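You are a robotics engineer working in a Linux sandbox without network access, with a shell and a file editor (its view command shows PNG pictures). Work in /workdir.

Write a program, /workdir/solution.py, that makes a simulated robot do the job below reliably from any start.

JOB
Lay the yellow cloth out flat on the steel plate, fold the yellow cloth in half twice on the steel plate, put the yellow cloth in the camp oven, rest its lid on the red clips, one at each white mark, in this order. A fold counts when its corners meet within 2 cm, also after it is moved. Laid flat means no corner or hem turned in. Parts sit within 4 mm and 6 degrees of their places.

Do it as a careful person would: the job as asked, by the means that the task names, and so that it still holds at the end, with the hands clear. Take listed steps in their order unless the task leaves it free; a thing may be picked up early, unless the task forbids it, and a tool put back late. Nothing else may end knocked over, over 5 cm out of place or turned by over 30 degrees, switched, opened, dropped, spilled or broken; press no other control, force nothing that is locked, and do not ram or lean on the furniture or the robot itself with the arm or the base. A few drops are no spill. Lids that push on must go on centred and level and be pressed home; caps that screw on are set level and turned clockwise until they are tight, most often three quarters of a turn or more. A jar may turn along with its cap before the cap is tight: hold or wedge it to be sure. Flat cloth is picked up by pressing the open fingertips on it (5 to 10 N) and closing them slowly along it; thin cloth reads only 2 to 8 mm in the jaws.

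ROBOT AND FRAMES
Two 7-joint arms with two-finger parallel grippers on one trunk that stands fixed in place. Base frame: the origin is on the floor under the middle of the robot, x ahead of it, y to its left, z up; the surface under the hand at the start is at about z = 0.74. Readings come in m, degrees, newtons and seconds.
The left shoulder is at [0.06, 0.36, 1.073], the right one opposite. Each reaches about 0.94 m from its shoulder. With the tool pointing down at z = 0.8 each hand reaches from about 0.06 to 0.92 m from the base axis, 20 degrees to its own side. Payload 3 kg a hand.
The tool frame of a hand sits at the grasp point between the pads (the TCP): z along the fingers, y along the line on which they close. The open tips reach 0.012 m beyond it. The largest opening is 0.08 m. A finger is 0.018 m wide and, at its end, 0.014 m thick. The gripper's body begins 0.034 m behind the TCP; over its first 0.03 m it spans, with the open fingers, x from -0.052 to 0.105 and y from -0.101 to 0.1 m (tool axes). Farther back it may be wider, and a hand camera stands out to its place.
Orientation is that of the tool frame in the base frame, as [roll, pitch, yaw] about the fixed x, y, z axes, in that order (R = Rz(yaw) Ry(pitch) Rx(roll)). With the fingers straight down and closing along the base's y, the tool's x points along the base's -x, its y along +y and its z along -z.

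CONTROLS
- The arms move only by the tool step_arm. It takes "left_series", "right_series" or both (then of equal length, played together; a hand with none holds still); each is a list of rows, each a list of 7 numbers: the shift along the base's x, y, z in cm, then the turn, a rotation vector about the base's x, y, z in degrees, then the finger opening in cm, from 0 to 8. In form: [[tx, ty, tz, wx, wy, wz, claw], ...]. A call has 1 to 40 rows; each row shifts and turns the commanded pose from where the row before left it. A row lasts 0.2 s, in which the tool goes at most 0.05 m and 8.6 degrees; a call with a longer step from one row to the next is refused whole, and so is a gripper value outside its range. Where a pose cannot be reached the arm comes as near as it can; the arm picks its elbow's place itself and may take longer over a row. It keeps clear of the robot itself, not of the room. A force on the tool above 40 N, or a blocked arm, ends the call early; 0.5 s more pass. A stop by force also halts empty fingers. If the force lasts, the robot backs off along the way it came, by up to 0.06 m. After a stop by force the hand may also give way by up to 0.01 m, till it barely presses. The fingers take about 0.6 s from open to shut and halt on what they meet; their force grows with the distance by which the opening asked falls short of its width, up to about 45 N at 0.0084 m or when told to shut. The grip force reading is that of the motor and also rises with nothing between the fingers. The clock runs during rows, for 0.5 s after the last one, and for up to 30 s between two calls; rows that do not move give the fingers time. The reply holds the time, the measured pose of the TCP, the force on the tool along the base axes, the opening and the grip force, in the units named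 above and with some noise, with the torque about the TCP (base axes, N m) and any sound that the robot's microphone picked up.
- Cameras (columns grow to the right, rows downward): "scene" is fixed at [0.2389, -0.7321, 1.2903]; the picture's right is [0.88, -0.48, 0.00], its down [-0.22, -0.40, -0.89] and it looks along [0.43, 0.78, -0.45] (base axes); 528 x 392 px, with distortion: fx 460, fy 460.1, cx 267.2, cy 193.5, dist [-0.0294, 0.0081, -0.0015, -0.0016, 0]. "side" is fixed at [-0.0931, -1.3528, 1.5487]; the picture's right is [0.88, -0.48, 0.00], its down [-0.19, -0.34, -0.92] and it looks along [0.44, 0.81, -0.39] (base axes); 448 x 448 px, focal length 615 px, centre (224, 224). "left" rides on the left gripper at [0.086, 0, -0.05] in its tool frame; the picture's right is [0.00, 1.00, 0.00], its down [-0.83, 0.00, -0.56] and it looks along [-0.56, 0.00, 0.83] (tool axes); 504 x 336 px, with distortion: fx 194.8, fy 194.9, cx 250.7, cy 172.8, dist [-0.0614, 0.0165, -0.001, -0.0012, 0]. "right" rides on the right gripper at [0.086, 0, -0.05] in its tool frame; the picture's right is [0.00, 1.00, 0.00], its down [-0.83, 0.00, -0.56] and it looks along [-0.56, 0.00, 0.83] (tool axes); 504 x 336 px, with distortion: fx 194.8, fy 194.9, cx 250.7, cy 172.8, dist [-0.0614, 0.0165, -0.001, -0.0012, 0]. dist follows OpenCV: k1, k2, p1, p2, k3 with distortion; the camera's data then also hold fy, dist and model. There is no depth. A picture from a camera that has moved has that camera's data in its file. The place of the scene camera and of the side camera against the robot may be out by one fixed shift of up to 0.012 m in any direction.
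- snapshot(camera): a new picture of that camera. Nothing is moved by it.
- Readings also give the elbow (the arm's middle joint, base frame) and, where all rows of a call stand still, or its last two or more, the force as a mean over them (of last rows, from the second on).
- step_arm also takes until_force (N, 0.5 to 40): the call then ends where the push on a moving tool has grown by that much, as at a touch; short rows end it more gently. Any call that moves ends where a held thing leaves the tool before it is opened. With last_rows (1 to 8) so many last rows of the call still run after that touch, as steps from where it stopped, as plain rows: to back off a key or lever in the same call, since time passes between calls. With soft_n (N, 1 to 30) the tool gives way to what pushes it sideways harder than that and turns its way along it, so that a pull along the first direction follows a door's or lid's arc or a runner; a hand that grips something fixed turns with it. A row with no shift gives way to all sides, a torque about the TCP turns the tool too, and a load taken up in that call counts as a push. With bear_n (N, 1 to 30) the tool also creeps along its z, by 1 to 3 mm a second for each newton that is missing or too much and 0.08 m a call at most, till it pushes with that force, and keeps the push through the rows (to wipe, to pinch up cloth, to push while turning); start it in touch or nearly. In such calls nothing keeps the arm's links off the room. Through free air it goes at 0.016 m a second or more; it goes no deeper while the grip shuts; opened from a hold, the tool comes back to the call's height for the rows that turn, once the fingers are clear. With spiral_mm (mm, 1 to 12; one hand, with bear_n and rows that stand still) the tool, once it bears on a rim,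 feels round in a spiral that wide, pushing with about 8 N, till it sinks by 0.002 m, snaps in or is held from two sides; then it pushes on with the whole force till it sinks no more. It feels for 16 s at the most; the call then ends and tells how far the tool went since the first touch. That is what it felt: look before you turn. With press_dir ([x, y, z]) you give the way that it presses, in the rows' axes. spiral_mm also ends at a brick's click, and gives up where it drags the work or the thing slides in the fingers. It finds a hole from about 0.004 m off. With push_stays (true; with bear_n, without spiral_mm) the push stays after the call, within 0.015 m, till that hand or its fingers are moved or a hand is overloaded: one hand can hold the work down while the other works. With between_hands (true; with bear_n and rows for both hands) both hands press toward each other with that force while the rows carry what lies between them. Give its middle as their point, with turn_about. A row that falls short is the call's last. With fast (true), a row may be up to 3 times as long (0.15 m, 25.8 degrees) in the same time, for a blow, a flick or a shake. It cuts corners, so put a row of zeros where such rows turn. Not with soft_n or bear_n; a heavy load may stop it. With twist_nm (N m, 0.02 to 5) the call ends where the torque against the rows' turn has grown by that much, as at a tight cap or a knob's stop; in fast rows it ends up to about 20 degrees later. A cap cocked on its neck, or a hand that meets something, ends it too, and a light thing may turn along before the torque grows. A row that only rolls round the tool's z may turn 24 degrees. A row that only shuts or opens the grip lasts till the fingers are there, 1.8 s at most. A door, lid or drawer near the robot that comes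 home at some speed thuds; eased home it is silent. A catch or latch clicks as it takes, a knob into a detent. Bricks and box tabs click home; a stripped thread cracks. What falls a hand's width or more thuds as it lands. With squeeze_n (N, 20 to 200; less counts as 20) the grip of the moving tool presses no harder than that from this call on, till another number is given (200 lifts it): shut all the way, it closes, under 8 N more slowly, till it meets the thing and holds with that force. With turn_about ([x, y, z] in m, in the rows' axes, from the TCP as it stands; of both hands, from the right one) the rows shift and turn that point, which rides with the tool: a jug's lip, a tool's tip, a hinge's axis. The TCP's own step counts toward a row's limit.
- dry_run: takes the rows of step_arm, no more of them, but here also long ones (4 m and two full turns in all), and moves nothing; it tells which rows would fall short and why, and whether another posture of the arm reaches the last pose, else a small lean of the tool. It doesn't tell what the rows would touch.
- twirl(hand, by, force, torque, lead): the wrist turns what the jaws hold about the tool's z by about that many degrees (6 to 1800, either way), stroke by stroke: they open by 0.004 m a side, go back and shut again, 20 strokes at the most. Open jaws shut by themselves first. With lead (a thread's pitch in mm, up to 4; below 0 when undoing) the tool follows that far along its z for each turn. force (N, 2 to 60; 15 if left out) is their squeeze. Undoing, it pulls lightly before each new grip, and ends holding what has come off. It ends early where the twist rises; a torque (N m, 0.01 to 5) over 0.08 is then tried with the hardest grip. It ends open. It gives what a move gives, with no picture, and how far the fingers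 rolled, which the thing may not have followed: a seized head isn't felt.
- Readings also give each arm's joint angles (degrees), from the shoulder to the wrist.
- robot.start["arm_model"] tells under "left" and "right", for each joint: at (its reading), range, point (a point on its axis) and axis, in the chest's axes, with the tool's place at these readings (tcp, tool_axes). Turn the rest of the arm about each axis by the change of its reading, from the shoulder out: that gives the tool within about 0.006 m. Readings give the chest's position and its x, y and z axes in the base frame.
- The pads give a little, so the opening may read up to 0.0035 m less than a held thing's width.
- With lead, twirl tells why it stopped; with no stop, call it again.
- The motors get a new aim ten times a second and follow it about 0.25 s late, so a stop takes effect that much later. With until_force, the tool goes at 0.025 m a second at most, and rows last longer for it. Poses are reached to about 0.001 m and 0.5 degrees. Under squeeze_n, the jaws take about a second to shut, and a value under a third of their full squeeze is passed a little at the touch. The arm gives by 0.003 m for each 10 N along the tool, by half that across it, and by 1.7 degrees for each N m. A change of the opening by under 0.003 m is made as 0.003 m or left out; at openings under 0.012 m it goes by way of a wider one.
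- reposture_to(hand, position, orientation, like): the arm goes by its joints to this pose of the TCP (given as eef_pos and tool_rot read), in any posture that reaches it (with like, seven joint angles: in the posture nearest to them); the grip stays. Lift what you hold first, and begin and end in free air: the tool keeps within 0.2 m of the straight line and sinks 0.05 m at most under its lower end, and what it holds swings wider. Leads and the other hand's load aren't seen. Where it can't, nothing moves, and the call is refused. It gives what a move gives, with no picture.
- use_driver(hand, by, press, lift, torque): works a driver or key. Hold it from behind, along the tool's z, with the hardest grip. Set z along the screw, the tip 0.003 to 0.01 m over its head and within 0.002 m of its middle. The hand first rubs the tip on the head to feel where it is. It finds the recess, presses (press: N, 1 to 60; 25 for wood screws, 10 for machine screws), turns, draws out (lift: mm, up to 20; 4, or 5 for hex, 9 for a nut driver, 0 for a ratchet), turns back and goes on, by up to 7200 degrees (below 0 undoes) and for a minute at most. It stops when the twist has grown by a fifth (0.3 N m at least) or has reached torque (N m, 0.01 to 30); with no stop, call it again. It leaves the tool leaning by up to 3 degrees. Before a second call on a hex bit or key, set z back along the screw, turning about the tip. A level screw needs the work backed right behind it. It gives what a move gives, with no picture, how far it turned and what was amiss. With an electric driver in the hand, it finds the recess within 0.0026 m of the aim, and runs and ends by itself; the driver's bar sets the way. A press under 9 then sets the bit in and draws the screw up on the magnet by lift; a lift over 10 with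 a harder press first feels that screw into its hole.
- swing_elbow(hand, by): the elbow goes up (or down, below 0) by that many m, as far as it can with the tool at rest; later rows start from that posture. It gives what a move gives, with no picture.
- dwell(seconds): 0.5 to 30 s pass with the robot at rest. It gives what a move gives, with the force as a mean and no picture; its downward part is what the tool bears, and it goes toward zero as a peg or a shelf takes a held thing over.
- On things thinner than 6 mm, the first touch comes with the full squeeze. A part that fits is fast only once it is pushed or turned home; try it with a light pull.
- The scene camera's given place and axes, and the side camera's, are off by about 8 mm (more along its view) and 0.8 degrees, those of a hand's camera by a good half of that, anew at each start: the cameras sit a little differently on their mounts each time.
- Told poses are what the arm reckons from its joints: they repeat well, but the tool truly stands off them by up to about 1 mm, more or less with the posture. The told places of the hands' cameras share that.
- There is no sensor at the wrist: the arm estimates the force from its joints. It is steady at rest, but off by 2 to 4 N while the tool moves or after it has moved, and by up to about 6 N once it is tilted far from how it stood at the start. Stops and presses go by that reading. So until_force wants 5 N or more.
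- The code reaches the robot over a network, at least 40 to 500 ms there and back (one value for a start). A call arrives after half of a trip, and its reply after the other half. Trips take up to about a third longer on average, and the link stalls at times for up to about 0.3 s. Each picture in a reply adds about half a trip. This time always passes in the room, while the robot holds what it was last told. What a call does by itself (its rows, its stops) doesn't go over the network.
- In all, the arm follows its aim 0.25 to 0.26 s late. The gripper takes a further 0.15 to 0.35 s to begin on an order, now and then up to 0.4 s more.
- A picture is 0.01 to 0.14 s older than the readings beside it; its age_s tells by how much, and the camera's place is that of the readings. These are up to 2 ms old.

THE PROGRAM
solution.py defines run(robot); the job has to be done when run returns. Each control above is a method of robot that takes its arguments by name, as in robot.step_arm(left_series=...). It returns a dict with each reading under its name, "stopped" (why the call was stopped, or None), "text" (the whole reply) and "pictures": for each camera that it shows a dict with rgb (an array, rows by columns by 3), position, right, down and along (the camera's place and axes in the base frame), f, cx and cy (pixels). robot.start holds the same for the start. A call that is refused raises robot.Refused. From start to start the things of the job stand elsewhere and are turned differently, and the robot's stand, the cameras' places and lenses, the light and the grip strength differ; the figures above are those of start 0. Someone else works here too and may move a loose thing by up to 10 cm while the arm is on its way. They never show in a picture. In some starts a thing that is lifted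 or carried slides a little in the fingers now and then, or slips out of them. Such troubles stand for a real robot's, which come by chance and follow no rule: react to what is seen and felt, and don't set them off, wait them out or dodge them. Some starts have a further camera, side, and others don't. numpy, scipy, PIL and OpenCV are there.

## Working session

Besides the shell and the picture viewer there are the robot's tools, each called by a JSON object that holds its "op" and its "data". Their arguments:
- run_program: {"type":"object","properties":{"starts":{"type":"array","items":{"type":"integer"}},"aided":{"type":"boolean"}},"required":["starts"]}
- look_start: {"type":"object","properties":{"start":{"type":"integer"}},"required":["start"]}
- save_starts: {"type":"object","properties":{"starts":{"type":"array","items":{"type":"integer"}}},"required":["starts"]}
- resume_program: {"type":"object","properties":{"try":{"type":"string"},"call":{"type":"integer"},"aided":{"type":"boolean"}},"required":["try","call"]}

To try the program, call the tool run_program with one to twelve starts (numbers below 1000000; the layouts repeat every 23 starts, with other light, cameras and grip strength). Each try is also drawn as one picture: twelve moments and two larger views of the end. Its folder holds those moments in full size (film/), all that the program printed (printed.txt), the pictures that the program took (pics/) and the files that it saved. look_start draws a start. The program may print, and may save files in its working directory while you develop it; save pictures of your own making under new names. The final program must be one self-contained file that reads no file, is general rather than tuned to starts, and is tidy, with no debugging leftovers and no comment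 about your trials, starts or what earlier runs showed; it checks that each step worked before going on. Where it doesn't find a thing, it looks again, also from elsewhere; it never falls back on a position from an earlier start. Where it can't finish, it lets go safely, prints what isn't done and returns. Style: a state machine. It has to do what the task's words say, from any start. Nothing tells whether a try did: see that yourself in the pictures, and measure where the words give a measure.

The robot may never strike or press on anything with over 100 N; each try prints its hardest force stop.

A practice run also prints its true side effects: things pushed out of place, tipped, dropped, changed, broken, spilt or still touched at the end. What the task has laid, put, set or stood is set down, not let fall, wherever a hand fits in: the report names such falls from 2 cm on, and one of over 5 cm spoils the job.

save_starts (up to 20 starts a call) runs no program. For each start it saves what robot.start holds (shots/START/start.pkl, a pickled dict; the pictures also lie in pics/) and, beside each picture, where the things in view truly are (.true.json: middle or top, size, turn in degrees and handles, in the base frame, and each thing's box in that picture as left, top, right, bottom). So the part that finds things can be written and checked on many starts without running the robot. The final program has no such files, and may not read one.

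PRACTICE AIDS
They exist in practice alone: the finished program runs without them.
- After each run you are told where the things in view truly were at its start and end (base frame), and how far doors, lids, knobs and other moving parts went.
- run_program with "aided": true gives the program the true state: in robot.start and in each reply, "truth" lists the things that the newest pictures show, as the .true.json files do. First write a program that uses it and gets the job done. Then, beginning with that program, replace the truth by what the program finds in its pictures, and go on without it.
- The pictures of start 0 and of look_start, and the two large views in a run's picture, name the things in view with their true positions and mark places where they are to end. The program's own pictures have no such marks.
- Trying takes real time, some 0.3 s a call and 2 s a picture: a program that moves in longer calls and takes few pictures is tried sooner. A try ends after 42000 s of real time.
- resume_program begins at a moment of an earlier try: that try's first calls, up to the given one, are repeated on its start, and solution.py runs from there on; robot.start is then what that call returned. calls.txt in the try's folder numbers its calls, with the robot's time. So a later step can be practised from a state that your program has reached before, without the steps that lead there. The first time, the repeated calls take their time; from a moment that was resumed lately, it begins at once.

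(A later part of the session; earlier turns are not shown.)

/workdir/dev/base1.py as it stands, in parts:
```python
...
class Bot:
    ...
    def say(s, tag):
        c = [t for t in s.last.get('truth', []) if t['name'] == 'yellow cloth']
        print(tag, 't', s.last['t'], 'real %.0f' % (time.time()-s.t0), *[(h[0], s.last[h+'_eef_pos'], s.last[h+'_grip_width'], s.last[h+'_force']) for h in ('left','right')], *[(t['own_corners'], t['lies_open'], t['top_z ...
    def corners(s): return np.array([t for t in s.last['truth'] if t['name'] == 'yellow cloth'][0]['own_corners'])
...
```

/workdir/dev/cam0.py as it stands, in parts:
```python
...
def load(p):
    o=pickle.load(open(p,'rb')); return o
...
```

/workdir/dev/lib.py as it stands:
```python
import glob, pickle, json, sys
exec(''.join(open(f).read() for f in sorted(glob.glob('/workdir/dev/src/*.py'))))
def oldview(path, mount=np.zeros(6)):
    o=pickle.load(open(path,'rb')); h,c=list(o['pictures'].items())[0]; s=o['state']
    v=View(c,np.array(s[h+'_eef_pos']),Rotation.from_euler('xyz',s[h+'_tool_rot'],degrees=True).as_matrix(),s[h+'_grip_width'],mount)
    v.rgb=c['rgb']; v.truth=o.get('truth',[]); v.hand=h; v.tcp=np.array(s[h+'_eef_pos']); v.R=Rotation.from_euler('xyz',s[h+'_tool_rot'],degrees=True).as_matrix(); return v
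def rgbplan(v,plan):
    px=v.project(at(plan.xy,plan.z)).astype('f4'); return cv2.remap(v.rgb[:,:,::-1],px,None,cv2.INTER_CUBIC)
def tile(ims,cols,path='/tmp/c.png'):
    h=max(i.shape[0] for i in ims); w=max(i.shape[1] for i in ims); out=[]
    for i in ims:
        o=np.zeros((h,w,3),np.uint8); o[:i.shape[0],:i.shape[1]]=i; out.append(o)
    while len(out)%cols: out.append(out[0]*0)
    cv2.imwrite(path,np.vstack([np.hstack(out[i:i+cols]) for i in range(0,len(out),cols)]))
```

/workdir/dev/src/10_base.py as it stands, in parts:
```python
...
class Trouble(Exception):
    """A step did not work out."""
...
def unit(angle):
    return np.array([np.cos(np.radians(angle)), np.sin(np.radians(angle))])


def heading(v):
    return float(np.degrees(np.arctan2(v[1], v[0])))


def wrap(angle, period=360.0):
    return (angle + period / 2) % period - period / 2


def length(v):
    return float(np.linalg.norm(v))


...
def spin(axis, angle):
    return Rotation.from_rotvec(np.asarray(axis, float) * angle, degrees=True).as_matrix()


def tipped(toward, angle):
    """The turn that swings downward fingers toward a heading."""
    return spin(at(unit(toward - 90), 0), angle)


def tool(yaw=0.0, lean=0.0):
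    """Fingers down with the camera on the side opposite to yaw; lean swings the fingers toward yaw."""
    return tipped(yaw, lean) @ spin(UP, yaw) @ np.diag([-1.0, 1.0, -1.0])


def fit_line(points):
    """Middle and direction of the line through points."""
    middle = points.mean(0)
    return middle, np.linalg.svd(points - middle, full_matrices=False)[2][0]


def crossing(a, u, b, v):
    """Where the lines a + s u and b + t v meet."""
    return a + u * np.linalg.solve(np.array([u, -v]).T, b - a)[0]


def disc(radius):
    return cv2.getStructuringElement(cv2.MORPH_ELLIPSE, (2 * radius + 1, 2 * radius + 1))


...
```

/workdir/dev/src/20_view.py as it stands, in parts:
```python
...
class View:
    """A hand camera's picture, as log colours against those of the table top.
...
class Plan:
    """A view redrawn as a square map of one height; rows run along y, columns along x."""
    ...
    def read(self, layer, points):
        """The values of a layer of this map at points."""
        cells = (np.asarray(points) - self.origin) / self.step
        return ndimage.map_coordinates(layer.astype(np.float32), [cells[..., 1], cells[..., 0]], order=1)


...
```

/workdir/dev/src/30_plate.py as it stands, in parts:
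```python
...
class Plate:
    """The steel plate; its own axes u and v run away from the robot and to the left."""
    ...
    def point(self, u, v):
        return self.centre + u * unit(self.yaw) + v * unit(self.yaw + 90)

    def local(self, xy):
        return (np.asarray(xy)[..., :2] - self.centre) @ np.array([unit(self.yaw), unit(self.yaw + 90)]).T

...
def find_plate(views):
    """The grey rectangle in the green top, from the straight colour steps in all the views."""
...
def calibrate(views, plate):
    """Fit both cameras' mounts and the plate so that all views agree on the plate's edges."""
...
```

```bash
cd /workdir/dev; cat > src/40_cloth.py <<'EOF'
# ---------------------------------------------------------------- the cloth

CLOTH = 0.27                    # side of the square cloth
CHECK = CLOTH / 10              # period of its gingham


@dataclass
class Hem:
    """A straight piece of hem that lies open; the cloth is on the left of the way from start to end."""
    start: np.ndarray
    end: np.ndarray
    shade: int                  # 1 where the outermost stripe is yellow, -1 where it is white
    corner_at_start: bool = False
    corner_at_end: bool = False

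    @property
    def span(self):
        return length(self.end - self.start)

    @property
    def along(self):
        return (self.end - self.start) / self.span

    @property
    def inward(self):
        return np.array([-self.along[1], self.along[0]])


class Cloth:
    """The cloth as one view shows it: its outline and the hems along that outline."""

    def __init__(self, view, centre, reach, z):
        self.plan = Plan(view, centre, reach, z + 0.001, 0.001)
        colours = cv2.GaussianBlur(self.plan.colours, (0, 0), 0.8)
        self.warm = np.nan_to_num(colours[..., WARM])
        not_red = colours[..., GREEN] > -0.3
        yellow = cv2.morphologyEx(np.uint8((self.warm > 0.78) & not_red), cv2.MORPH_OPEN, disc(1))
        mask = np.uint8((self.warm > 0.105) & not_red) & cv2.dilate(yellow, disc(25))
        mask = cv2.morphologyEx(cv2.morphologyEx(mask, cv2.MORPH_CLOSE, disc(2)), cv2.MORPH_OPEN, disc(2))
        labels, _ = ndimage.label(mask)
        counts = np.bincount(labels[yellow > 0], minlength=2)[1:]
        if counts.max() < 600:
            raise Trouble('the cloth is not in sight')
        self.mask = ndimage.binary_fill_holes(labels == 1 + np.argmax(counts))
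        blind = np.pad(np.isnan(colours[..., WARM]), 1, constant_values=True)
        self.whole = not (cv2.dilate(np.uint8(blind), disc(3))[1:-1, 1:-1] & self.mask).any()
        self.area = self.mask.sum() * self.plan.step ** 2
        self.centre = self.plan.xy[self.mask].mean(0)
        contour = max(cv2.findContours(np.uint8(self.mask), cv2.RETR_EXTERNAL, cv2.CHAIN_APPROX_NONE)[0], key=len)
        if cv2.contourArea(contour, oriented=True) < 0:
            contour = contour[::-1]
        self.outline = self.plan.points(contour[:, 0])
        self.hems = self._join(self._hem_pieces(contour))

    def _hem_pieces(self, contour):
        """Stretches of the outline behind which the stripes run parallel, beginning with a whole one."""
        bends = sorted(np.flatnonzero((contour[:, 0] == p).all(1))[0] for p in cv2.approxPolyDP(contour, 3.5, True))
        depths = 0.004 + np.arange(54) * CHECK / 27
        wave = np.exp(-2j * np.pi * (depths - 0.0012 - CHECK / 4) / CHECK)
        for first, last in zip(bends, bends[1:] + [bends[0] + len(contour)]):
            points = np.take(self.outline, np.arange(first, last + 1), axis=0, mode='wrap')
            if length(points[-1] - points[0]) < 0.02:
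                continue
            middle, along = fit_line(points)
            along *= np.sign(along @ (points[-1] - points[0]))
            inward = np.array([-along[1], along[0]])
            ticks = np.arange((points[0] - middle) @ along, (points[-1] - middle) @ along, 0.001)
            sag = np.polyval(np.polyfit((points - middle) @ along, (points - middle) @ inward, 2), ticks)
            line = middle + ticks[:, None] * along + sag[:, None] * inward
            stripes = (self.plan.read(self.warm, line[:, None] + depths[:, None] * inward) * wave).reshape(-1, 2, 27)
            stripes = ndimage.uniform_filter1d(stripes.mean(2), 27, axis=0, mode='reflect')
            for shade in (1, -1):
                good = ((shade * stripes.real > 0.7 * np.abs(stripes)) & (np.abs(stripes) > 0.06)).all(1)
                for run, in ndimage.find_objects(ndimage.label(good)[0]):
                    if run.stop - run.start >= 18:
                        ends = line[[run.start, run.stop - 1]] + 0.0012 * inward
                        yield first + run.start, Hem(ends[0], ends[1], shade)

    @staticmethod
    def _join(pieces):
        """Join pieces in line with each other, and mark the corners where two hems meet."""
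        hems = [hem for _, hem in sorted(pieces, key=lambda piece: piece[0])]

        def meeting(a, b):
            return length(b.start - a.end), wrap(heading(b.along) - heading(a.along))

        k = 0
        while len(hems) > 1 and k < len(hems):
            a, b = hems[k - 1], hems[k]
            gap, turn = meeting(a, b)
            if gap < 0.03 and abs(turn) < 16 and a.shade == b.shade and abs((b.start - a.end) @ a.inward) < 0.006:
                a.end = b.end
                del hems[k]
            else:
                k += 1
        hems = [hem for hem in hems if hem.span > 0.03]
        for a, b in zip(hems, hems[1:] + hems[:1]):
            gap, turn = meeting(a, b)
            if gap < 0.05 and abs(turn - 90) < 16:
                a.end = b.start = crossing(a.start, a.along, b.start, b.along)
                a.corner_at_end = b.corner_at_start = True
        return hems
EOF
cat >> lib.py <<'EOF'

def draw_cloth(v,c,label=''):
    im=rgbplan(v,c.plan).copy(); P=lambda p:tuple(np.round((np.asarray(p)[:2]-c.plan.origin)/c.plan.step).astype(int).tolist())
    for p in c.outline[::2]: im[P(p)[1],P(p)[0]]=(255,255,0)
    for h in c.hems:
        cv2.line(im,P(h.start),P(h.end),(0,0,255) if h.shade>0 else (255,0,255),2)
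        if h.corner_at_start: cv2.circle(im,P(h.start),5,(0,255,0),2)
    for t in getattr(v,'truth',[]):
        if t['name']=='yellow cloth':
            for p in t['own_corners']: cv2.circle(im,P(p),3,(255,0,0),-1)
    im=np.ascontiguousarray(im.transpose(1,0,2)[::-1,::-1])
    cv2.putText(im,'%s %.2f %s'%(label,c.area/CLOTH**2,'' if c.whole else 'cut'),(4,14),0,0.5,(0,255,255))
    cv2.putText(im,' '.join('%.0f'%(h.span*1000) for h in c.hems),(4,32),0,0.5,(0,255,255))
    return im
EOF
python3 -c "
exec(open('lib.py').read())
import time
ims=[]
for f in ['022_start1/top','022_start2/top','022_start3/top','022_start4/top','018_start0/top','019_start0/top','020_start0/top','020_start0/top2','010_start0/top','012_start0/top','013_start0/top','014_start0/top','015_start0/top','023_start1/H','023_start5/H']:
    v=oldview('/workdir/runs/'+f+'.pkl'); t=time.time(); c=Cloth(v,(0.74,0.12) if 'H' not in f else (0.68,0.53),0.19,0.74); ims.append(draw_cloth(v,c,f))
print(time.time()-t)
tile(ims,5)
"
```

```text
0.05397844314575195
```

View /tmp/c.png

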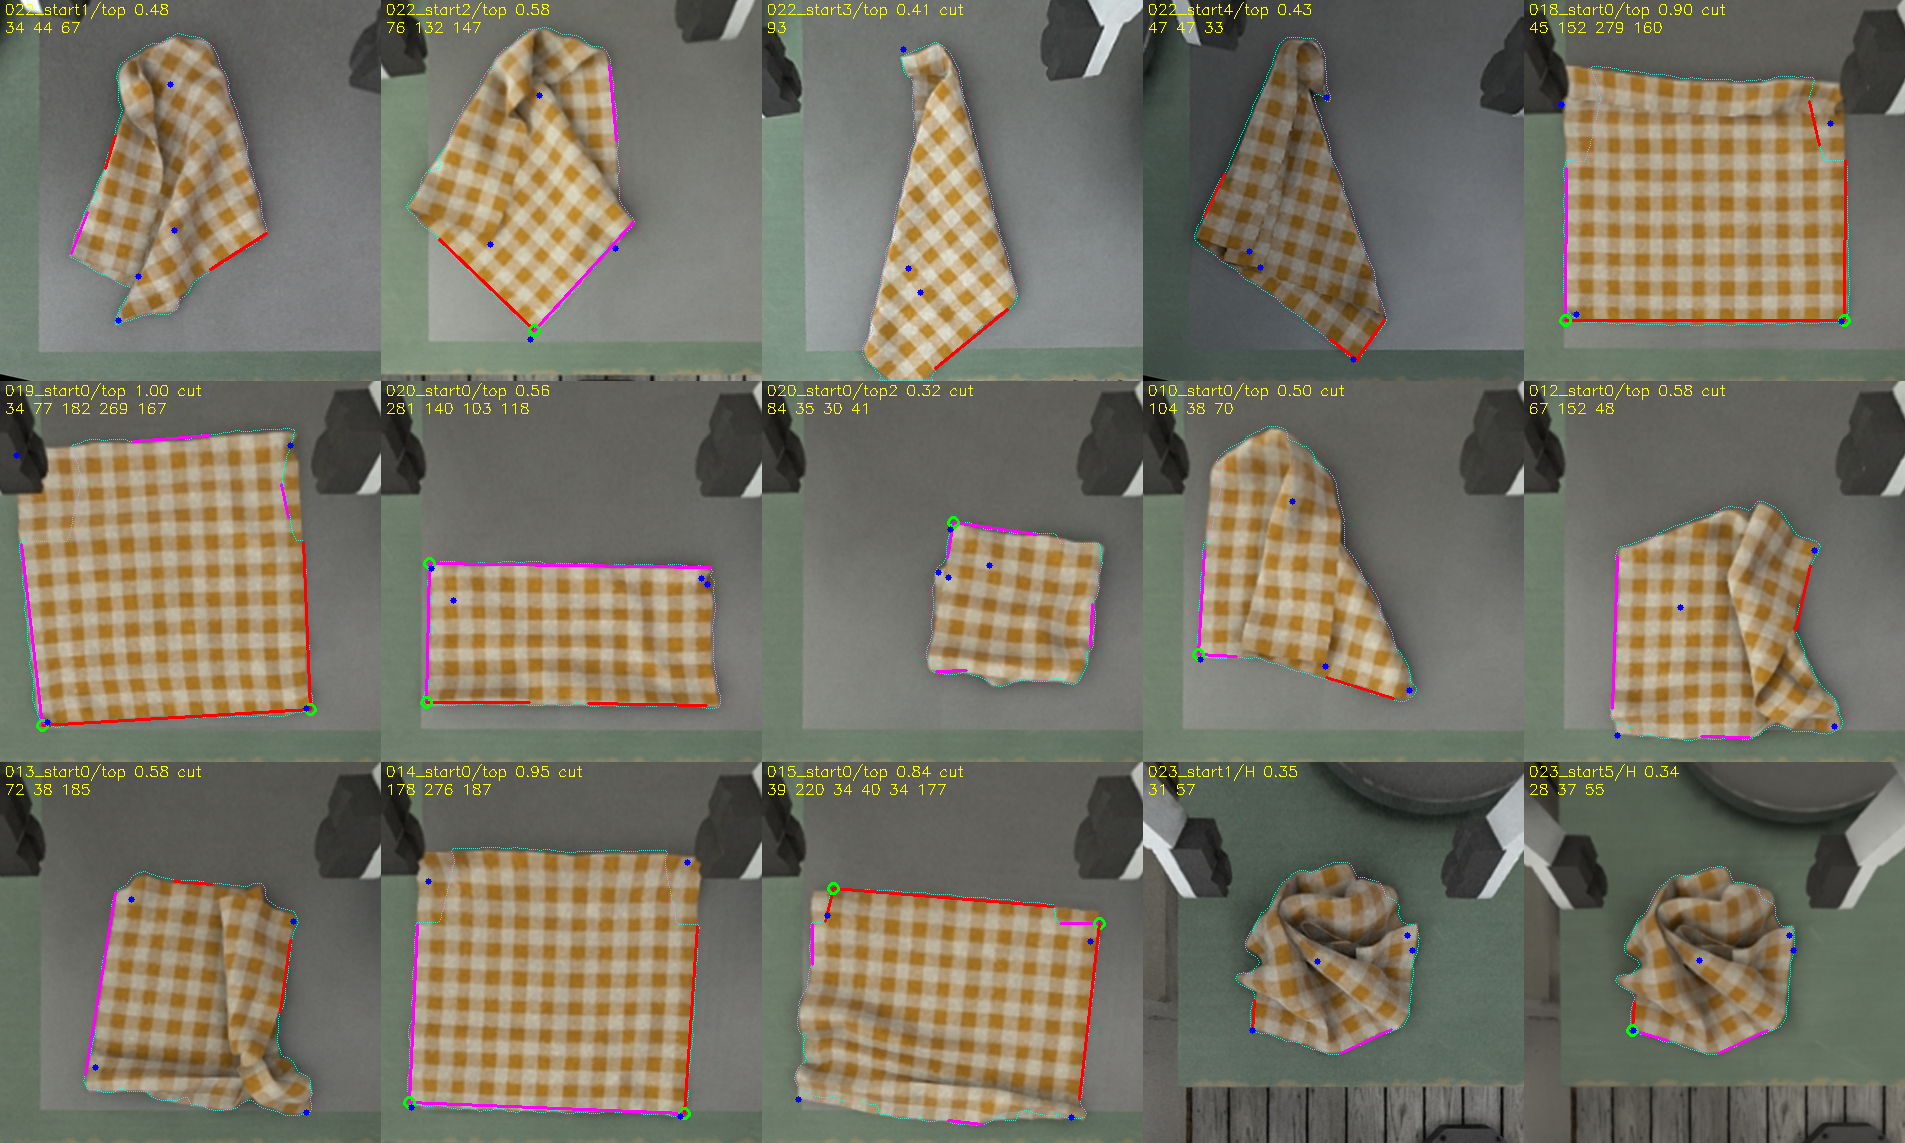

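```bash
cd /workdir/dev; cat > src/60_arms.py <<'EOF'
# ---------------------------------------------------------------- the arms

@dataclass
class Pose:
    """Where a hand is to go; whatever is None stays as it is."""
    place: object = None
    axes: object = None
    opening: float = None


def attitude(hand, axes):
    """The tool's tilt (a level rotation vector) and its yaw, the latter within the range of that wrist."""
    normal = np.cross(-UP, axes[:, 2])
    tilt = normal / max(length(normal), 1e-9) * np.degrees(np.arctan2(length(normal), -axes[2, 2]))
    middle = -63.0 * SIDE[hand]
    return np.r_[tilt[:2], middle + wrap(heading(-spin(tilt, -1) @ axes[:, 0]) - middle)]


class Arms:
    """The two arms: their last readings, their moves and their cameras."""

    def __init__(self, robot):
        self.robot, self.state = robot, robot.start
        self.opening = {hand: min(8.0, round(100 * self.width(hand), 1)) for hand in HANDS}
        self.mounts = {hand: np.zeros(6) for hand in HANDS}

    def tcp(self, hand):
        return np.array(self.state[hand + '_eef_pos'])

    def axes(self, hand):
        return Rotation.from_euler('xyz', self.state[hand + '_tool_rot'], degrees=True).as_matrix()

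    def width(self, hand):
        return self.state[hand + '_grip_width']

    def force(self, hand):
        return np.array(self.state[hand + '_force'])

    def look(self, hand):
        picture = self.robot.snapshot(camera=hand)['pictures'][hand]
        return View(picture, self.tcp(hand), self.axes(hand), self.width(hand), self.mounts[hand])

    def rows(self, ways, step, turn):
        """Rows for straight moves through ways, each of which gives some hands a Pose."""
        hands = [hand for hand in HANDS if any(hand in way for way in ways)]
        now = {h: np.r_[self.tcp(h), attitude(h, self.axes(h)), self.opening[h]] for h in hands}
        tracks = {h: [now[h]] for h in hands}
        for way in ways:
            goal = {h: now[h].copy() for h in hands}
            for h, pose in way.items():
                if pose.place is not None:
                    goal[h][:3] = pose.place
                if pose.axes is not None:
                    goal[h][3:6] = attitude(h, pose.axes)
                if pose.opening is not None:
                    goal[h][6] = pose.opening
            gaps = [goal[h] - now[h] for h in hands]
            count = int(max(max(length(g[:3]) / step, (length(g[3:5]) + abs(g[5])) / turn) for g in gaps)) + 1
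            for h in hands:
                tracks[h] += list(np.linspace(now[h], goal[h], count + 1)[1:])
            now = goal
        series = {}
        for h in hands:
            track = np.array(tracks[h])
            turns = (Rotation.from_rotvec(at(track[:, 3:5], 0), degrees=True)
                     * Rotation.from_rotvec(track[:, 5:6] * UP, degrees=True))
            series[h] = np.c_[100 * np.diff(track[:, :3], axis=0),
                              (turns[1:] * turns[:-1].inv()).as_rotvec(degrees=True), track[1:, 6]].tolist()
        return series

    def play(self, series, **options):
        """Run rows. Returns whether a touch ended them; any other stop is trouble."""
        for first in range(0, max(map(len, series.values())), 40):
            part = {hand: rows[first:first + 40] for hand, rows in series.items()}
            self.state = self.robot.step_arm(**{hand + '_series': rows for hand, rows in part.items()}, **options)
            self.opening.update({hand: rows[-1][6] for hand, rows in part.items()})
            stopped = self.state['stopped']
            if stopped and 'until_force' in options and 'left the' not in stopped:
                return True
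            if stopped:
                raise Trouble('a move was stopped: ' + stopped)
            if 'out of reach' in self.state['text']:
                raise Trouble('a pose is out of reach')
        return False

    def move(self, *ways, step=0.045, turn=8.0, **options):
        return self.play(self.rows(ways, step, turn), **options)

    def arrive(self, *ways, **options):
        """Move, then take out what is left of the distance to the last way."""
        self.move(*ways, {hand: Pose() for hand in ways[-1]}, **options)
        for _ in range(2):
            if all(length(self.tcp(hand) - pose.place) < 0.0008 for hand, pose in ways[-1].items()):
                return
            self.move(ways[-1])

    def work(self, hands, openings, shift=(0, 0, 0), **options):
        """Rows that run through finger openings, all with the same shift of the hands."""
        rows = [[*(100 * np.asarray(shift, float)), 0, 0, 0, opening] for opening in openings]
        return self.play({hand: rows for hand in hands}, **options)

    def rise(self, hands, z):
        """Lift hands straight up to at least a height."""
        low = {hand: Pose(at(self.tcp(hand), z)) for hand in hands if self.tcp(hand)[2] < z - 0.005}
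        if low:
            self.move(low)


EOF
cat > src/70_laundry.py <<'EOF'
# ---------------------------------------------------------------- handling the cloth

GRIP_DEPTH = 0.026              # how far inside a hem the TCP is set down for a pinch
NARROW = 0.155                  # closer together than this, both hands turn their cameras outward
HOLD = 0.2                      # opening that holds the cloth without creasing it hard


class Laundry:
    """What the hands do to the cloth. Places are given in the plate's axes u and v."""

    def __init__(self, arms, plate):
        self.arms, self.plate = arms, plate

    def spot(self, u, v, height):
        return at(self.plate.point(u, v), self.plate.z + height)

    def aside(self, hand, axes=None):
        return Pose(self.spot(-0.2, 0.03 + 0.27 * SIDE[hand], 0.25), axes)

    def pair(self, middle, spacing, yaw=0.0, pitch=0.0, opening=None):
        """Both hands side by side across the heading yaw, their fingers closing along it."""
        yaw += self.plate.yaw
        across = at(unit(yaw + 90), 0) * spacing / 2
        if spacing < NARROW:
            left, right = tool(yaw - 90, 18), tool(yaw + 90, 18)
        else:
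            left, right = tool(yaw - 90, 10), tool(yaw - 90, -10)
        return {'left': Pose(middle + across, tipped(yaw, pitch) @ left, opening),
                'right': Pose(middle - across, tipped(yaw, pitch) @ right, opening)}

    def see(self, around=None):
        """Look down on the cloth, by default on the plate."""
        around = self.plate.point(-0.01, 0.02) if around is None else around
        self.arms.rise(HANDS, self.plate.z + 0.12)
        self.arms.move({'right': self.aside('right'), 'left': Pose(at(self.arms.tcp('left'), self.plate.z + 0.2))})
        eye = at(around - [0.11, 0], self.plate.z + 0.26)
        self.arms.move({'left': Pose(eye, tool(-179, -34), 8)}, {'left': Pose()})
        return Cloth(self.arms.look('left'), around, 0.26, self.plate.z)

    def approach(self, poses):
        """Bring hands from anywhere above the table to just over their poses."""
        arms, high = self.arms, self.plate.z + 0.22
        if len(poses) == 2:
            apart = poses['left'].place - poses['right'].place
            apart *= 0.1 / length(apart)
            wide = {hand: Pose(at(pose.place + SIDE[hand] * apart, high), pose.axes, pose.opening)
                    for hand, pose in poses.items()}
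            arms.move({hand: Pose(at(arms.tcp(hand), high)) for hand in HANDS},
                      {hand: Pose(pose.place) for hand, pose in wide.items()}, wide)
        else:
            arms.move({hand: Pose(at(pose.place, high), pose.axes, pose.opening) for hand, pose in poses.items()})
        arms.move({hand: Pose(at(pose.place, self.plate.z + 0.15)) for hand, pose in poses.items()})
        arms.arrive({hand: Pose(at(pose.place, self.plate.z + 0.045), pose.axes) for hand, pose in poses.items()})

    def press(self, hands, force):
        self.arms.move({hand: Pose(at(self.arms.tcp(hand), self.plate.z + 0.018)) for hand in hands}, step=0.02)
        self.arms.work(hands, [self.arms.opening[hands[0]]] * 4, bear_n=force)

    def pinch(self, poses, drift=None, grip=HOLD):
        """Press open fingers on the cloth and close them; with drift, the finger on that side stays where it is."""
        hands = tuple(poses)
        self.approach(poses)
        self.press(hands, 7)
        openings = list(np.arange(self.arms.opening[hands[0]] - 0.5, 0.9, -0.5)) + [0.6, grip]
        self.arms.work(hands, openings, (0, 0, 0) if drift is None else at(drift * 0.0025, 0), bear_n=7)
        self.arms.work(hands, [grip] * 2, bear_n=7)
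        self.check_hold(hands, grip)

    def check_hold(self, hands, grip):
        if any(self.arms.width(hand) < grip / 100 + 0.0003 for hand in hands):
            raise Trouble('the cloth is not in the fingers')

    def let_go(self, hands, shift):
        self.arms.work(hands, [1, 2, 3, 4, 5, 5], shift)

    def slide(self, grip, goal, turn):
        """Press the left hand's open fingers on the cloth at grip, carry that point to goal and turn it."""
        yaw = -70 - turn / 2
        self.approach({'left': Pose(at(grip, 0), tool(yaw), 7)})
        self.press(('left',), 6)
        self.arms.move({'left': Pose(at(goal, self.arms.tcp('left')[2]), tool(yaw + turn))}, step=0.012, turn=6, bear_n=6)

    def hang_by_one(self, place, inward):
        """Pick the cloth up at one point and draw it onto the plate over the table's edge."""
        arms, edge = self.arms, self.plate.brink
        yaw = -63 + wrap(heading(inward) + 90 + 63, 180)
        side = np.sign(unit(yaw - 90) @ inward)
        axes = tool(self.plate.yaw + 90 * side * FLIP)
        self.pinch({'left': Pose(at(place, 0), tool(yaw), 4)}, inward)
        v = self.plate.local(place)[1]
        arms.move({'left': Pose(at(arms.tcp('left'), self.plate.z + 0.16))},
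                  {'left': Pose(self.spot(edge + 0.05, 0.85 * v, 0.34))},
                  {'left': Pose(self.spot(edge - 0.08, (v + 0.065) / 2, 0.34), axes)},
                  {'left': Pose(self.spot(edge - 0.08, 0.065, 0.26))}, step=0.04)
        self.check_hold(('left',), HOLD)
        arms.move(*[{'left': Pose(self.spot(edge + u, 0.065, height))} for u, height in ((-0.05, 0.16), (0.05, 0.1), (0.23, 0.05))],
                  {'left': Pose(self.spot(edge + 0.3, 0.065, 0.035), tipped(self.plate.yaw, 15) @ axes)}, step=0.035)
        self.let_go(('left',), (0, 0, 0.003))

    def take_hem(self, a, b):
        """Pinch the near hem at two points; returns their spacing."""
        spacing, yaw = length(a - b), heading(a - b) - 90
        self.pinch(self.pair(at((a + b) / 2, 0), spacing, yaw - self.plate.yaw, opening=4), unit(yaw))
        return spacing - 0.002

    def draw_over_edge(self, spacing, drop, reach, v):
        """Hang what both hands hold beyond the table's edge and draw it onto the plate, the hands leading."""
        def way(u, height, pitch=0):
            return self.pair(self.spot(self.plate.brink + u, v, height), spacing, 0, pitch)

        self.arms.rise(HANDS, self.plate.z + 0.08)
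        self.arms.move(way(0.05, drop), way(-0.05, drop + 0.02), way(-0.06, drop * 0.65), step=0.04)
        self.check_hold(HANDS, min(self.arms.opening.values()))
        self.arms.move(way(0.01, drop * 0.48), way(reach * 0.55, drop * 0.28, 5), way(reach * 0.87, 0.045, 10 * reach / 0.26),
                       way(reach, 0.028, 20 * reach / 0.26), step=0.03)
        self.let_go(HANDS, (0.002, 0, 0.002))

    def lay_out(self, spacing):
        """Lift the cloth by its hem over the far side of the plate and lay it down toward the robot."""
        def way(u, height, pitch=0):
            return self.pair(self.spot(u, 0.02, height), spacing, 0, pitch)

        arms = self.arms
        arms.move(way(-0.085, 0.09), way(-0.025, 0.21, 15), way(0.055, 0.27, 35), way(0.105, 0.27, 45), step=0.04)
        arms.move(way(0.125, 0.26, 50), step=0.007)
        arms.work(HANDS, [HOLD] * 3)
        self.check_hold(HANDS, HOLD)
        arms.move(way(0.12, 0.245, 50), way(0.055, 0.21, 35), step=0.02)
        arms.move(way(-0.025, 0.13, 15), way(-0.095, 0.05), way(-0.125, 0.018), step=0.03)
        arms.work(HANDS, [HOLD] * 2, bear_n=3)
        arms.work(HANDS, np.arange(0.7, 4.8, 0.5), at(-0.0027 * unit(self.plate.yaw), 0), bear_n=3)


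EOF
cat > src/80_job.py <<'EOF'
# ---------------------------------------------------------------- the job

SURVEY = {'left': [(0.66, 0.40, 1.00, 0, -10), (0.70, 0.12, 0.96, 0, -20), (0.72, 0.10, 0.92, -90, 0), (0.74, 0.24, 0.97, -179, -20)],
          'right': [(0.66, -0.22, 1.00, 0, -10), (0.68, 0.03, 0.96, 0, -10), (0.70, 0.05, 0.92, 90, 0), (0.66, -0.02, 0.97, 179, -25)]}
FLIP = -1


class Job:
    def __init__(self, robot):
        self.arms = Arms(robot)

    def survey(self):
        arms = self.arms
        views = {hand: [] for hand in HANDS}
        park = {hand: Pose((0.55, 0.05 + 0.3 * SIDE[hand], 1.0), None, 8) for hand in HANDS}
        arms.move(park)
        for hand in HANDS[::-1]:
            for x, y, z, yaw, lean in SURVEY[hand]:
                arms.move({hand: Pose((x, y, z), tool(yaw, lean))}, {hand: Pose()})
                views[hand].append(arms.look(hand))
            arms.move({hand: Pose(park[hand].place, tool(0))})
        arms.mounts, self.plate = calibrate(views, find_plate(views['left'] + views['right']))
        self.laundry = Laundry(arms, self.plate)
        sights = []
        for view in views['left'] + views['right']:
            try:
                sights.append(Cloth(view, (0.85, 0.1), 0.62, self.plate.z))
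            except Trouble:
                continue
        return max(sights, key=lambda c: (c.whole, c.area)).centre
EOF
cat > tail0.py <<'EOF'

# ---- dev
import pickle, os, traceback
LOG=open('log.txt','w')
def log(*a): print(*a,file=LOG,flush=True)
def f3(v): return '('+' '.join('%.0f'%(x*1000) for x in v)+')'
def tcloth(truth):
    c=[t for t in truth or [] if t['name']=='yellow cloth']
    return (''.join(f3(p) for p in c[0]['own_corners'])+' %s %s'%(c[0]['lies_open'],c[0]['top_z'])) if c else ''
N=[0]; TAG=['']
def _look(self,hand):
    o=self.robot.snapshot(camera=hand); N[0]+=1
    pickle.dump(dict(pictures=o['pictures'],state={k:v for k,v in self.state.items() if k!='pictures'},truth=o.get('truth',[]),mount=self.mounts[hand],tag=TAG[0],plate=vars(PL[0]) if PL else None),open('v%03d.pkl'%N[0],'wb'))
    self.truth=o.get('truth',[])
    log('look',N[0],TAG[0],hand,self.state['t'],tcloth(o.get('truth')))
    return View(o['pictures'][hand],self.tcp(hand),self.axes(hand),self.width(hand),self.mounts[hand])
Arms.look=_look
PL=[]
_li=Laundry.__init__
def _linit(self,arms,plate,*a): _li(self,arms,plate,*a); PL[:]=[plate]; log('plate',plate)
Laundry.__init__=_linit
_play=Arms.play
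def _p(self,series,**o):
    try: return _play(self,series,**o)
    finally:
        s=self.state; log(' ',s['t'],*[h[0]+f3(s[h+'_eef_pos'])+' y%.0f w%.1f F'%(attitude(h,self.axes(h))[2],1000*s[h+'_grip_width'])+f3(np.array(s[h+'_force'])/1000) for h in series],o or '',s['stopped'] or '',*[l for l in s['text'].split('\n') if 'reach' in l or 'sound' in l.lower()])
Arms.play=_p
def variant(robot):
    import re
    m=re.search(r'start(\d+)',os.getcwd()); log(os.getcwd())
    return int(m.group(1)) if m else int(abs(robot.start['right_eef_pos'][0])*1e4+abs(robot.start['left_eef_pos'][1])*1e4)
EOF
cat > exp12.py <<'EOF'
def run(robot):
    k=variant(robot); job=Job(robot); arms=job.arms
    d=robot.dry_run(left_series=[[50,0,0,0,0,0,8]]); log({a:b for a,b in d.items() if a!='pictures'})
    log({a:b for a,b in robot.dry_run(left_series=[[5,0,0,0,0,0,8]]).items() if a!='pictures'})
    where=job.survey(); L=job.laundry; pl=job.plate
    TAG[0]='heap'; c=L.see(where)
    C=np.array([t for t in arms.truth if t['name']=='yellow cloth'][0]['own_corners'])[:,:2]
    mode=k%3; log('mode',mode)
    out=[]
    try:
        if mode==0: L.hang_by_one(C[3]+0.04*unit(-53),unit(-53))
        if mode==1: L.hang_by_one(C[3]+0.052*unit(-53),unit(-53))
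        if mode==2: L.hang_by_one(C[3]+0.026*unit(-12)+0.04*unit(-102),unit(-12))
        for n in range(5):
            TAG[0]='flat%d'%n; c=L.see()
            hems=sorted(c.hems,key=lambda h:-h.span-0.02*(h.corner_at_start+h.corner_at_end)); out.append('%.2f/%.0f'%(c.area/CLOTH**2,1000*hems[0].span if hems else 0))
            if c.area>0.98*CLOTH**2 and sum(h.corner_at_start for h in hems)==4: break
            h=hems[0]
            if h.span<0.12:
                cs=[(a.start,(a.along+a.inward)/2**0.5) for a in hems if a.corner_at_start]
                if cs: p,u=cs[0]; L.hang_by_one(p+0.045*u,u)
                else: L.hang_by_one((h.start+h.end)/2+GRIP_DEPTH*h.inward,h.inward)
                continue
            m0,m1=[0.04 if q else 0.012 for q in (h.corner_at_start,h.corner_at_end)]
            if h.span-m0-m1<0.08: m0,m1=[max(0.012,h.span-0.092) if q else 0.012 for q in (h.corner_at_start,h.corner_at_end)]
            mid=h.start+h.along*(m0+h.span-m1)/2; sp=h.span-m0-m1
            turn=wrap(pl.yaw-heading(h.inward)); goal=pl.point(-0.14,0.02 if sp>NARROW else 0.07)
            if abs(turn)>15 or length(mid-goal)>0.04:
                L.slide(c.centre,goal+spin(UP,turn)[:2,:2]@(c.centre-mid),turn)
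                TAG[0]='slid%d'%n; c=L.see()
                hems=[a for a in c.hems if a.inward[0]>0.8 and a.span>0.115]
                if not hems: out.append('lost'); continue
                h=hems[0]
                m0,m1=[0.04 if q else 0.012 for q in (h.corner_at_start,h.corner_at_end)]
                if h.span-m0-m1<0.08: m0,m1=[max(0.012,h.span-0.092) if q else 0.012 for q in (h.corner_at_start,h.corner_at_end)]
            a=h.start+m0*h.along+GRIP_DEPTH*h.inward; b=h.end-m1*h.along+GRIP_DEPTH*h.inward
            if length(a-b)<0.082: m=(a+b)/2; a=m-0.041*h.along; b=m+0.041*h.along
            sp=L.take_hem(a,b)
            if h.span>0.25: L.lay_out(sp); out.append('lay')
            else: L.draw_over_edge(sp,0.27,0.26,0.06)
    except Exception: log(traceback.format_exc()); out.append('ERR')
    print(mode,*out)
EOF
cat > mk.sh <<'EOF'
#!/bin/bash
cd /workdir/dev; cat src/*.py "$@" > ../solution.py; python3 -m py_compile ../solution.py && rm -rf ../__pycache__
EOF
chmod +x mk.sh; ./mk.sh tail0.py exp12.py; python3 -c "import scipy; print(scipy.__version__)"
```

```text
1.16.1
```

{"op": "run_program", "data": {"starts": [0,1,2], "aided": true}}

```text
start 0: the program ran to its end; ended at 174 s after 87 calls; force stops 0; side effects: ov cloth is still touched; picture: runs/024_start0/film.png
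truly, at the start (base frame, m): yellow cloth middle [0.676, 0.537, 0.759], its own corners [[0.672, 0.545, 0.741], [0.682, 0.451, 0.746], [0.697, 0.455, 0.763], [0.602, 0.611, 0.741]], 29% lying open; steel plate top [0.765, 0.085, 0.74], turned -90.0 degrees; oven top [0.825, -0.208, 0.766], turned -99.0 degrees; camp oven middle [0.825, -0.208, 0.786], turned -99.0 degrees; rim clip middle [0.591, -0.112, 0.76], turned -87.0 degrees; rim clip middle [0.594, -0.166, 0.76], turned -87.0 degrees; rim clip middle [0.597, -0.22, 0.76], turned -87.0 degrees; rim clip middle [0.6, -0.274, 0.76], turned -87.0 degrees; rim clip middle [0.603, -0.328, 0.76], turned -87.0 degrees; camp oven lid middle [0.945, 0.444, 0.766], turned -88.0 degrees; clip board middle [0.597, -0.22, 0.752], turned -87.0 degrees
truly, at the end (base frame, m): yellow cloth middle [0.728, 0.182, 0.745], its own corners [[0.622, 0.067, 0.745], [0.723, 0.215, 0.741], [0.772, 0.303, 0.741], [0.714, 0.053, 0.749]], 48% lying open; steel plate top [0.765, 0.085, 0.74], turned -90.0 degrees; oven top [0.825, -0.208, 0.766], turned -99.0 degrees; camp oven middle [0.825, -0.208, 0.786], turned -99.0 degrees; rim clip middle [0.591, -0.112, 0.76], turned -87.0 degrees; rim clip middle [0.594, -0.166, 0.76], turned -87.0 degrees; rim clip middle [0.597, -0.22, 0.76], turned -87.0 degrees; rim clip middle [0.6, -0.274, 0.76], turned -87.0 degrees; rim clip middle [0.603, -0.328, 0.76], turned -87.0 degrees; camp oven lid middle [0.945, 0.444, 0.766], turned -88.0 degrees; clip board middle [0.597, -0.22, 0.752], turned -87.0 degrees
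0 0.61/168 lost 0.51/81 0.55/184 ERR

start 1: the program ran to its end; ended at 174 s after 73 calls; force stops 0; side effects: ov cloth is still touched; picture: runs/024_start1/film.png
truly, at the start (base frame, m): yellow cloth middle [0.676, 0.537, 0.759], its own corners [[0.671, 0.546, 0.741], [0.682, 0.451, 0.746], [0.697, 0.456, 0.763], [0.602, 0.611, 0.741]], 29% lying open; steel plate top [0.765, 0.085, 0.74], turned -90.0 degrees; oven top [0.84, -0.272, 0.766], turned -82.0 degrees; camp oven middle [0.84, -0.272, 0.786], turned -82.0 degrees; rim clip middle [0.617, -0.126, 0.76], turned -93.0 degrees; rim clip middle [0.614, -0.18, 0.76], turned -93.0 degrees; rim clip middle [0.611, -0.234, 0.76], turned -93.0 degrees; rim clip middle [0.608, -0.288, 0.76], turned -93.0 degrees; rim clip middle [0.605, -0.342, 0.76], turned -93.0 degrees; camp oven lid middle [0.941, 0.435, 0.766], turned -87.0 degrees; clip board middle [0.611, -0.234, 0.752], turned -93.0 degrees
truly, at the end (base frame, m): yellow cloth middle [0.718, 0.124, 0.746], its own corners [[0.713, 0.04, 0.741], [0.652, 0.238, 0.741], [0.688, 0.255, 0.741], [0.727, 0.135, 0.748]], 42% lying open; steel plate top [0.765, 0.085, 0.74], turned -90.0 degrees; oven top [0.84, -0.272, 0.766], turned -82.0 degrees; camp oven middle [0.84, -0.272, 0.786], turned -82.0 degrees; rim clip middle [0.617, -0.126, 0.76], turned -93.0 degrees; rim clip middle [0.614, -0.18, 0.76], turned -93.0 degrees; rim clip middle [0.611, -0.234, 0.76], turned -93.0 degrees; rim clip middle [0.608, -0.288, 0.76], turned -93.0 degrees; rim clip middle [0.605, -0.342, 0.76], turned -93.0 degrees; camp oven lid middle [0.941, 0.435, 0.766], turned -87.0 degrees; clip board middle [0.611, -0.234, 0.752],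 turned -93.0 degrees; burner head middle [0.875, 0.075, 0.388], turned -90.0 degrees; gas knob middle [0.875, 0.14, 0.381], turned -90.0 degrees
1 0.21/66 0.52/157 ERR

start 2: the program ran to its end; ended at 119 s after 58 calls; force stops 0; side effects: ov cloth is still touched; picture: runs/024_start2/film.png
truly, at the start (base frame, m): yellow cloth middle [0.676, 0.537, 0.759], its own corners [[0.671, 0.546, 0.741], [0.682, 0.451, 0.746], [0.697, 0.456, 0.763], [0.602, 0.611, 0.741]], 29% lying open; steel plate top [0.765, 0.085, 0.74], turned -90.0 degrees; oven top [0.83, -0.287, 0.766], turned -94.0 degrees; camp oven middle [0.83, -0.287, 0.786], turned -94.0 degrees; rim clip middle [0.625, -0.119, 0.76], turned -92.0 degrees; rim clip middle [0.623, -0.173, 0.76], turned -92.0 degrees; rim clip middle [0.621, -0.227, 0.76], turned -92.0 degrees; rim clip middle [0.619, -0.281, 0.76], turned -92.0 degrees; rim clip middle [0.617, -0.335, 0.76], turned -92.0 degrees; camp oven lid middle [0.946, 0.441, 0.766], turned -89.0 degrees; clip board middle [0.621, -0.227, 0.752], turned -92.0 degrees
truly, at the end (base frame, m): yellow cloth middle [0.749, 0.088, 0.744], its own corners [[0.657, -0.038, 0.754], [0.652, 0.221, 0.741], [0.711, 0.171, 0.741], [0.788, 0.032, 0.741]], 62% lying open; steel plate top [0.765, 0.085, 0.74], turned -90.0 degrees; oven top [0.83, -0.287, 0.766], turned -94.0 degrees; camp oven middle [0.83, -0.287, 0.786], turned -94.0 degrees; rim clip middle [0.625, -0.119, 0.76], turned -92.0 degrees; rim clip middle [0.623, -0.173, 0.76], turned -92.0 degrees; rim clip middle [0.621, -0.227, 0.76], turned -92.0 degrees; rim clip middle [0.619, -0.281, 0.76], turned -92.0 degrees; rim clip middle [0.617, -0.335,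 0.76], turned -92.0 degrees; camp oven lid middle [0.946, 0.441, 0.766], turned -89.0 degrees; clip board middle [0.621, -0.227, 0.752], turned -92.0 degrees; pot support middle [0.865, -0.002, 0.4], turned -90.0 degrees; burner head middle [0.875, 0.075, 0.388], turned -90.0 degrees; camp oven leaflet middle [1.116, 0.011, 0.873], turned -94.0 degrees; gas knob middle [0.875, 0.14, 0.381], turned -90.0 degrees
2 0.78/262 ERR
```

```bash
cd /workdir/dev; cat >> lib.py <<'EOF'

def newview(path):
    o=pickle.load(open(path,'rb')); v=oldview(path,o['mount']); v.tag=o['tag']; v.plate=Plate(**o['plate']) if o['plate'] else None; return v
EOF
cat > strip.py <<'EOF'
exec(open('/workdir/dev/lib.py').read())
# usage: strip.py run [scale] [tag prefixes] [starts]
run=sys.argv[1]; sc=float(sys.argv[2]) if len(sys.argv)>2 else 0.7
tags=tuple(sys.argv[3].split(',')) if len(sys.argv)>3 else ('flat','slid','fold')
only=sys.argv[4].split(',') if len(sys.argv)>4 else None
rows=[]
for d in sorted(glob.glob('/workdir/runs/%s_start*'%run),key=lambda s:int(s.split('start')[1])):
    if only and d.split('start')[1] not in only: continue
    ims=[]
    for f in sorted(glob.glob(d+'/v*.pkl')):
        v=newview(f)
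        if not v.tag.startswith(tags) or v.plate is None: continue
        cen=v.plate.point(-0.02,0.02) if not v.tag.startswith('heap') else (0.68,0.53)
        try: im=draw_cloth(v,Cloth(v,cen,0.21,v.plate.z),d.split('start')[1]+' '+f[-7:-4]+' '+v.tag)
        except Trouble: im=np.ascontiguousarray(rgbplan(v,Plan(v,cen,0.21,0.74,0.001)).transpose(1,0,2)[::-1,::-1])
        ims.append(cv2.resize(im,None,fx=sc,fy=sc,interpolation=cv2.INTER_AREA))
    if ims: rows.append(ims)
W=int(2000/rows[0][0].shape[1]); n=max(map(len,rows)); z=rows[0][0]*0
if n<=W//2:
    tile([i for r in rows for i in r+[z]*(n-len(r))],n*(W//n))
else:
    n=min(n,W); tile([i for r in rows for i in r+[z]*(-len(r)%n)],n)
EOF
python3 strip.py 024 0.7; head -4 ../runs/024_start0/log.txt | cut -c1-500; for s in 0 1 2; do tail -22 ../runs/024_start$s/log.txt | grep -v "^    \|File" | cut -c1-250; done
```

```text
/workdir/runs/024_start0
{'stopped': None, 'text': 'left hand would fall short: row 1 (row 1: the arm is stretched; short by 0.205 m and 0.0 degrees; no clear posture reaches the last pose from here)', 'left hand would fall short': 'row 1 (row 1: the arm is stretched; short by 0.205 m and 0.0 degrees; no clear posture reaches the last pose from here)', 'truth': [{'name': 'yellow cloth', 'centre': [0.676, 0.537, 0.759], 'corners': [[0.727, 0.469, 0.748], [0.74, 0.556, 0.769], [0.602, 0.611, 0.741], [0.601, 0.477, 0.753]]
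{'stopped': None, 'text': 'every row is in reach', 'every row is in reach': '', 'truth': [{'name': 'yellow cloth', 'centre': [0.676, 0.537, 0.759], 'corners': [[0.727, 0.469, 0.748], [0.74, 0.556, 0.769], [0.602, 0.611, 0.741], [0.601, 0.477, 0.753]], 'top_z': 0.793, 'own_corners': [[0.672, 0.545, 0.741], [0.682, 0.451, 0.746], [0.697, 0.455, 0.763], [0.602, 0.611, 0.741]], 'lies_open': 0.29}, {'name': 'steel plate', 'top': [0.765, 0.085, 0.74], 'size': [0.37, 0.37], 'yaw': -90.0}, {'name': 'ove
  1.3 l(550 351 999) y0 w80.2 F(-0 1 -0) r(550 -249 1000) y0 w80.2 F(2 0 1)  
  164.7 l(660 326 961) y-93 w39.5 F(0 2 1) r(644 -6 962) y87 w39.9 F(1 -0 -0)  
  165.8 l(655 225 892) y-93 w39.5 F(0 2 1) r(649 93 891) y87 w39.9 F(1 1 0)  
  167.2 l(654 228 786) y-93 w39.5 F(-1 1 1) r(648 93 786) y87 w39.9 F(-2 -0 -1)  
  167.9 l(655 226 786) y-93 w39.5 F(-0 2 1) r(649 94 786) y87 w39.9 F(-2 0 -1)  
  168.7 l(654 226 786) y-93 w39.5 F(0 2 2) r(648 93 786) y87 w39.9 F(-1 0 -1)  
  169.7 l(655 227 760) y-93 w39.5 F(-0 2 1) r(648 93 759) y87 w39.9 F(-0 1 0)  
  171.0 l(655 225 756) y-93 w39.5 F(-0 3 7) r(650 95 757) y87 w39.9 F(-0 1 6) {'bear_n': 7} 
  173.2 l(675 223 757) y-93 w2.3 F(-1 1 7) r(670 95 758) y88 w1.5 F(-2 2 9) {'bear_n': 7} 
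  174.1 l(675 223 757) y-93 w2.3 F(-2 1 8) r(670 95 758) y88 w1.5 F(-2 1 7) {'bear_n': 7} 
Traceback (most recent call last):
<run_path>.Trouble: the cloth is not in the fingers

  169.9 l(651 204 761) y-89 w39.3 F(1 0 2) r(653 114 760) y91 w38.9 F(-1 -2 -1)  
  171.6 l(651 202 756) y-89 w39.1 F(-0 2 5) r(654 116 756) y91 w38.9 F(-0 -1 5) {'bear_n': 7} 
  174.1 l(670 200 756) y-89 w2.6 F(0 2 2) r(673 117 757) y91 w2.4 F(-1 -2 2) {'bear_n': 7} stopped in row 8 (right hand): the held thing left the tool; the commanded pose is now the measured one
Traceback (most recent call last):
<run_path>.Trouble: a move was stopped: stopped in row 8 (right hand): the held thing left the tool; the commanded pose is now the measured one

  115.3 l(644 211 758) y-86 w40.0 F(0 -0 -1) r(661 -12 757) y-86 w39.7 F(-2 0 1)  
  116.8 l(645 209 755) y-86 w40.0 F(1 0 7) r(661 -10 755) y-86 w40.0 F(-2 0 6) {'bear_n': 7} 
  119.2 l(665 211 755) y-86 w2.2 F(0 -0 1) r(678 -8 756) y-86 w2.8 F(-2 0 2) {'bear_n': 7} stopped in row 8 (right hand): the held thing left the tool; the commanded pose is now the measured one
Traceback (most recent call last):
<run_path>.Trouble: a move was stopped: stopped in row 8 (right hand): the held thing left the tool; the commanded pose is now the measured one
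```

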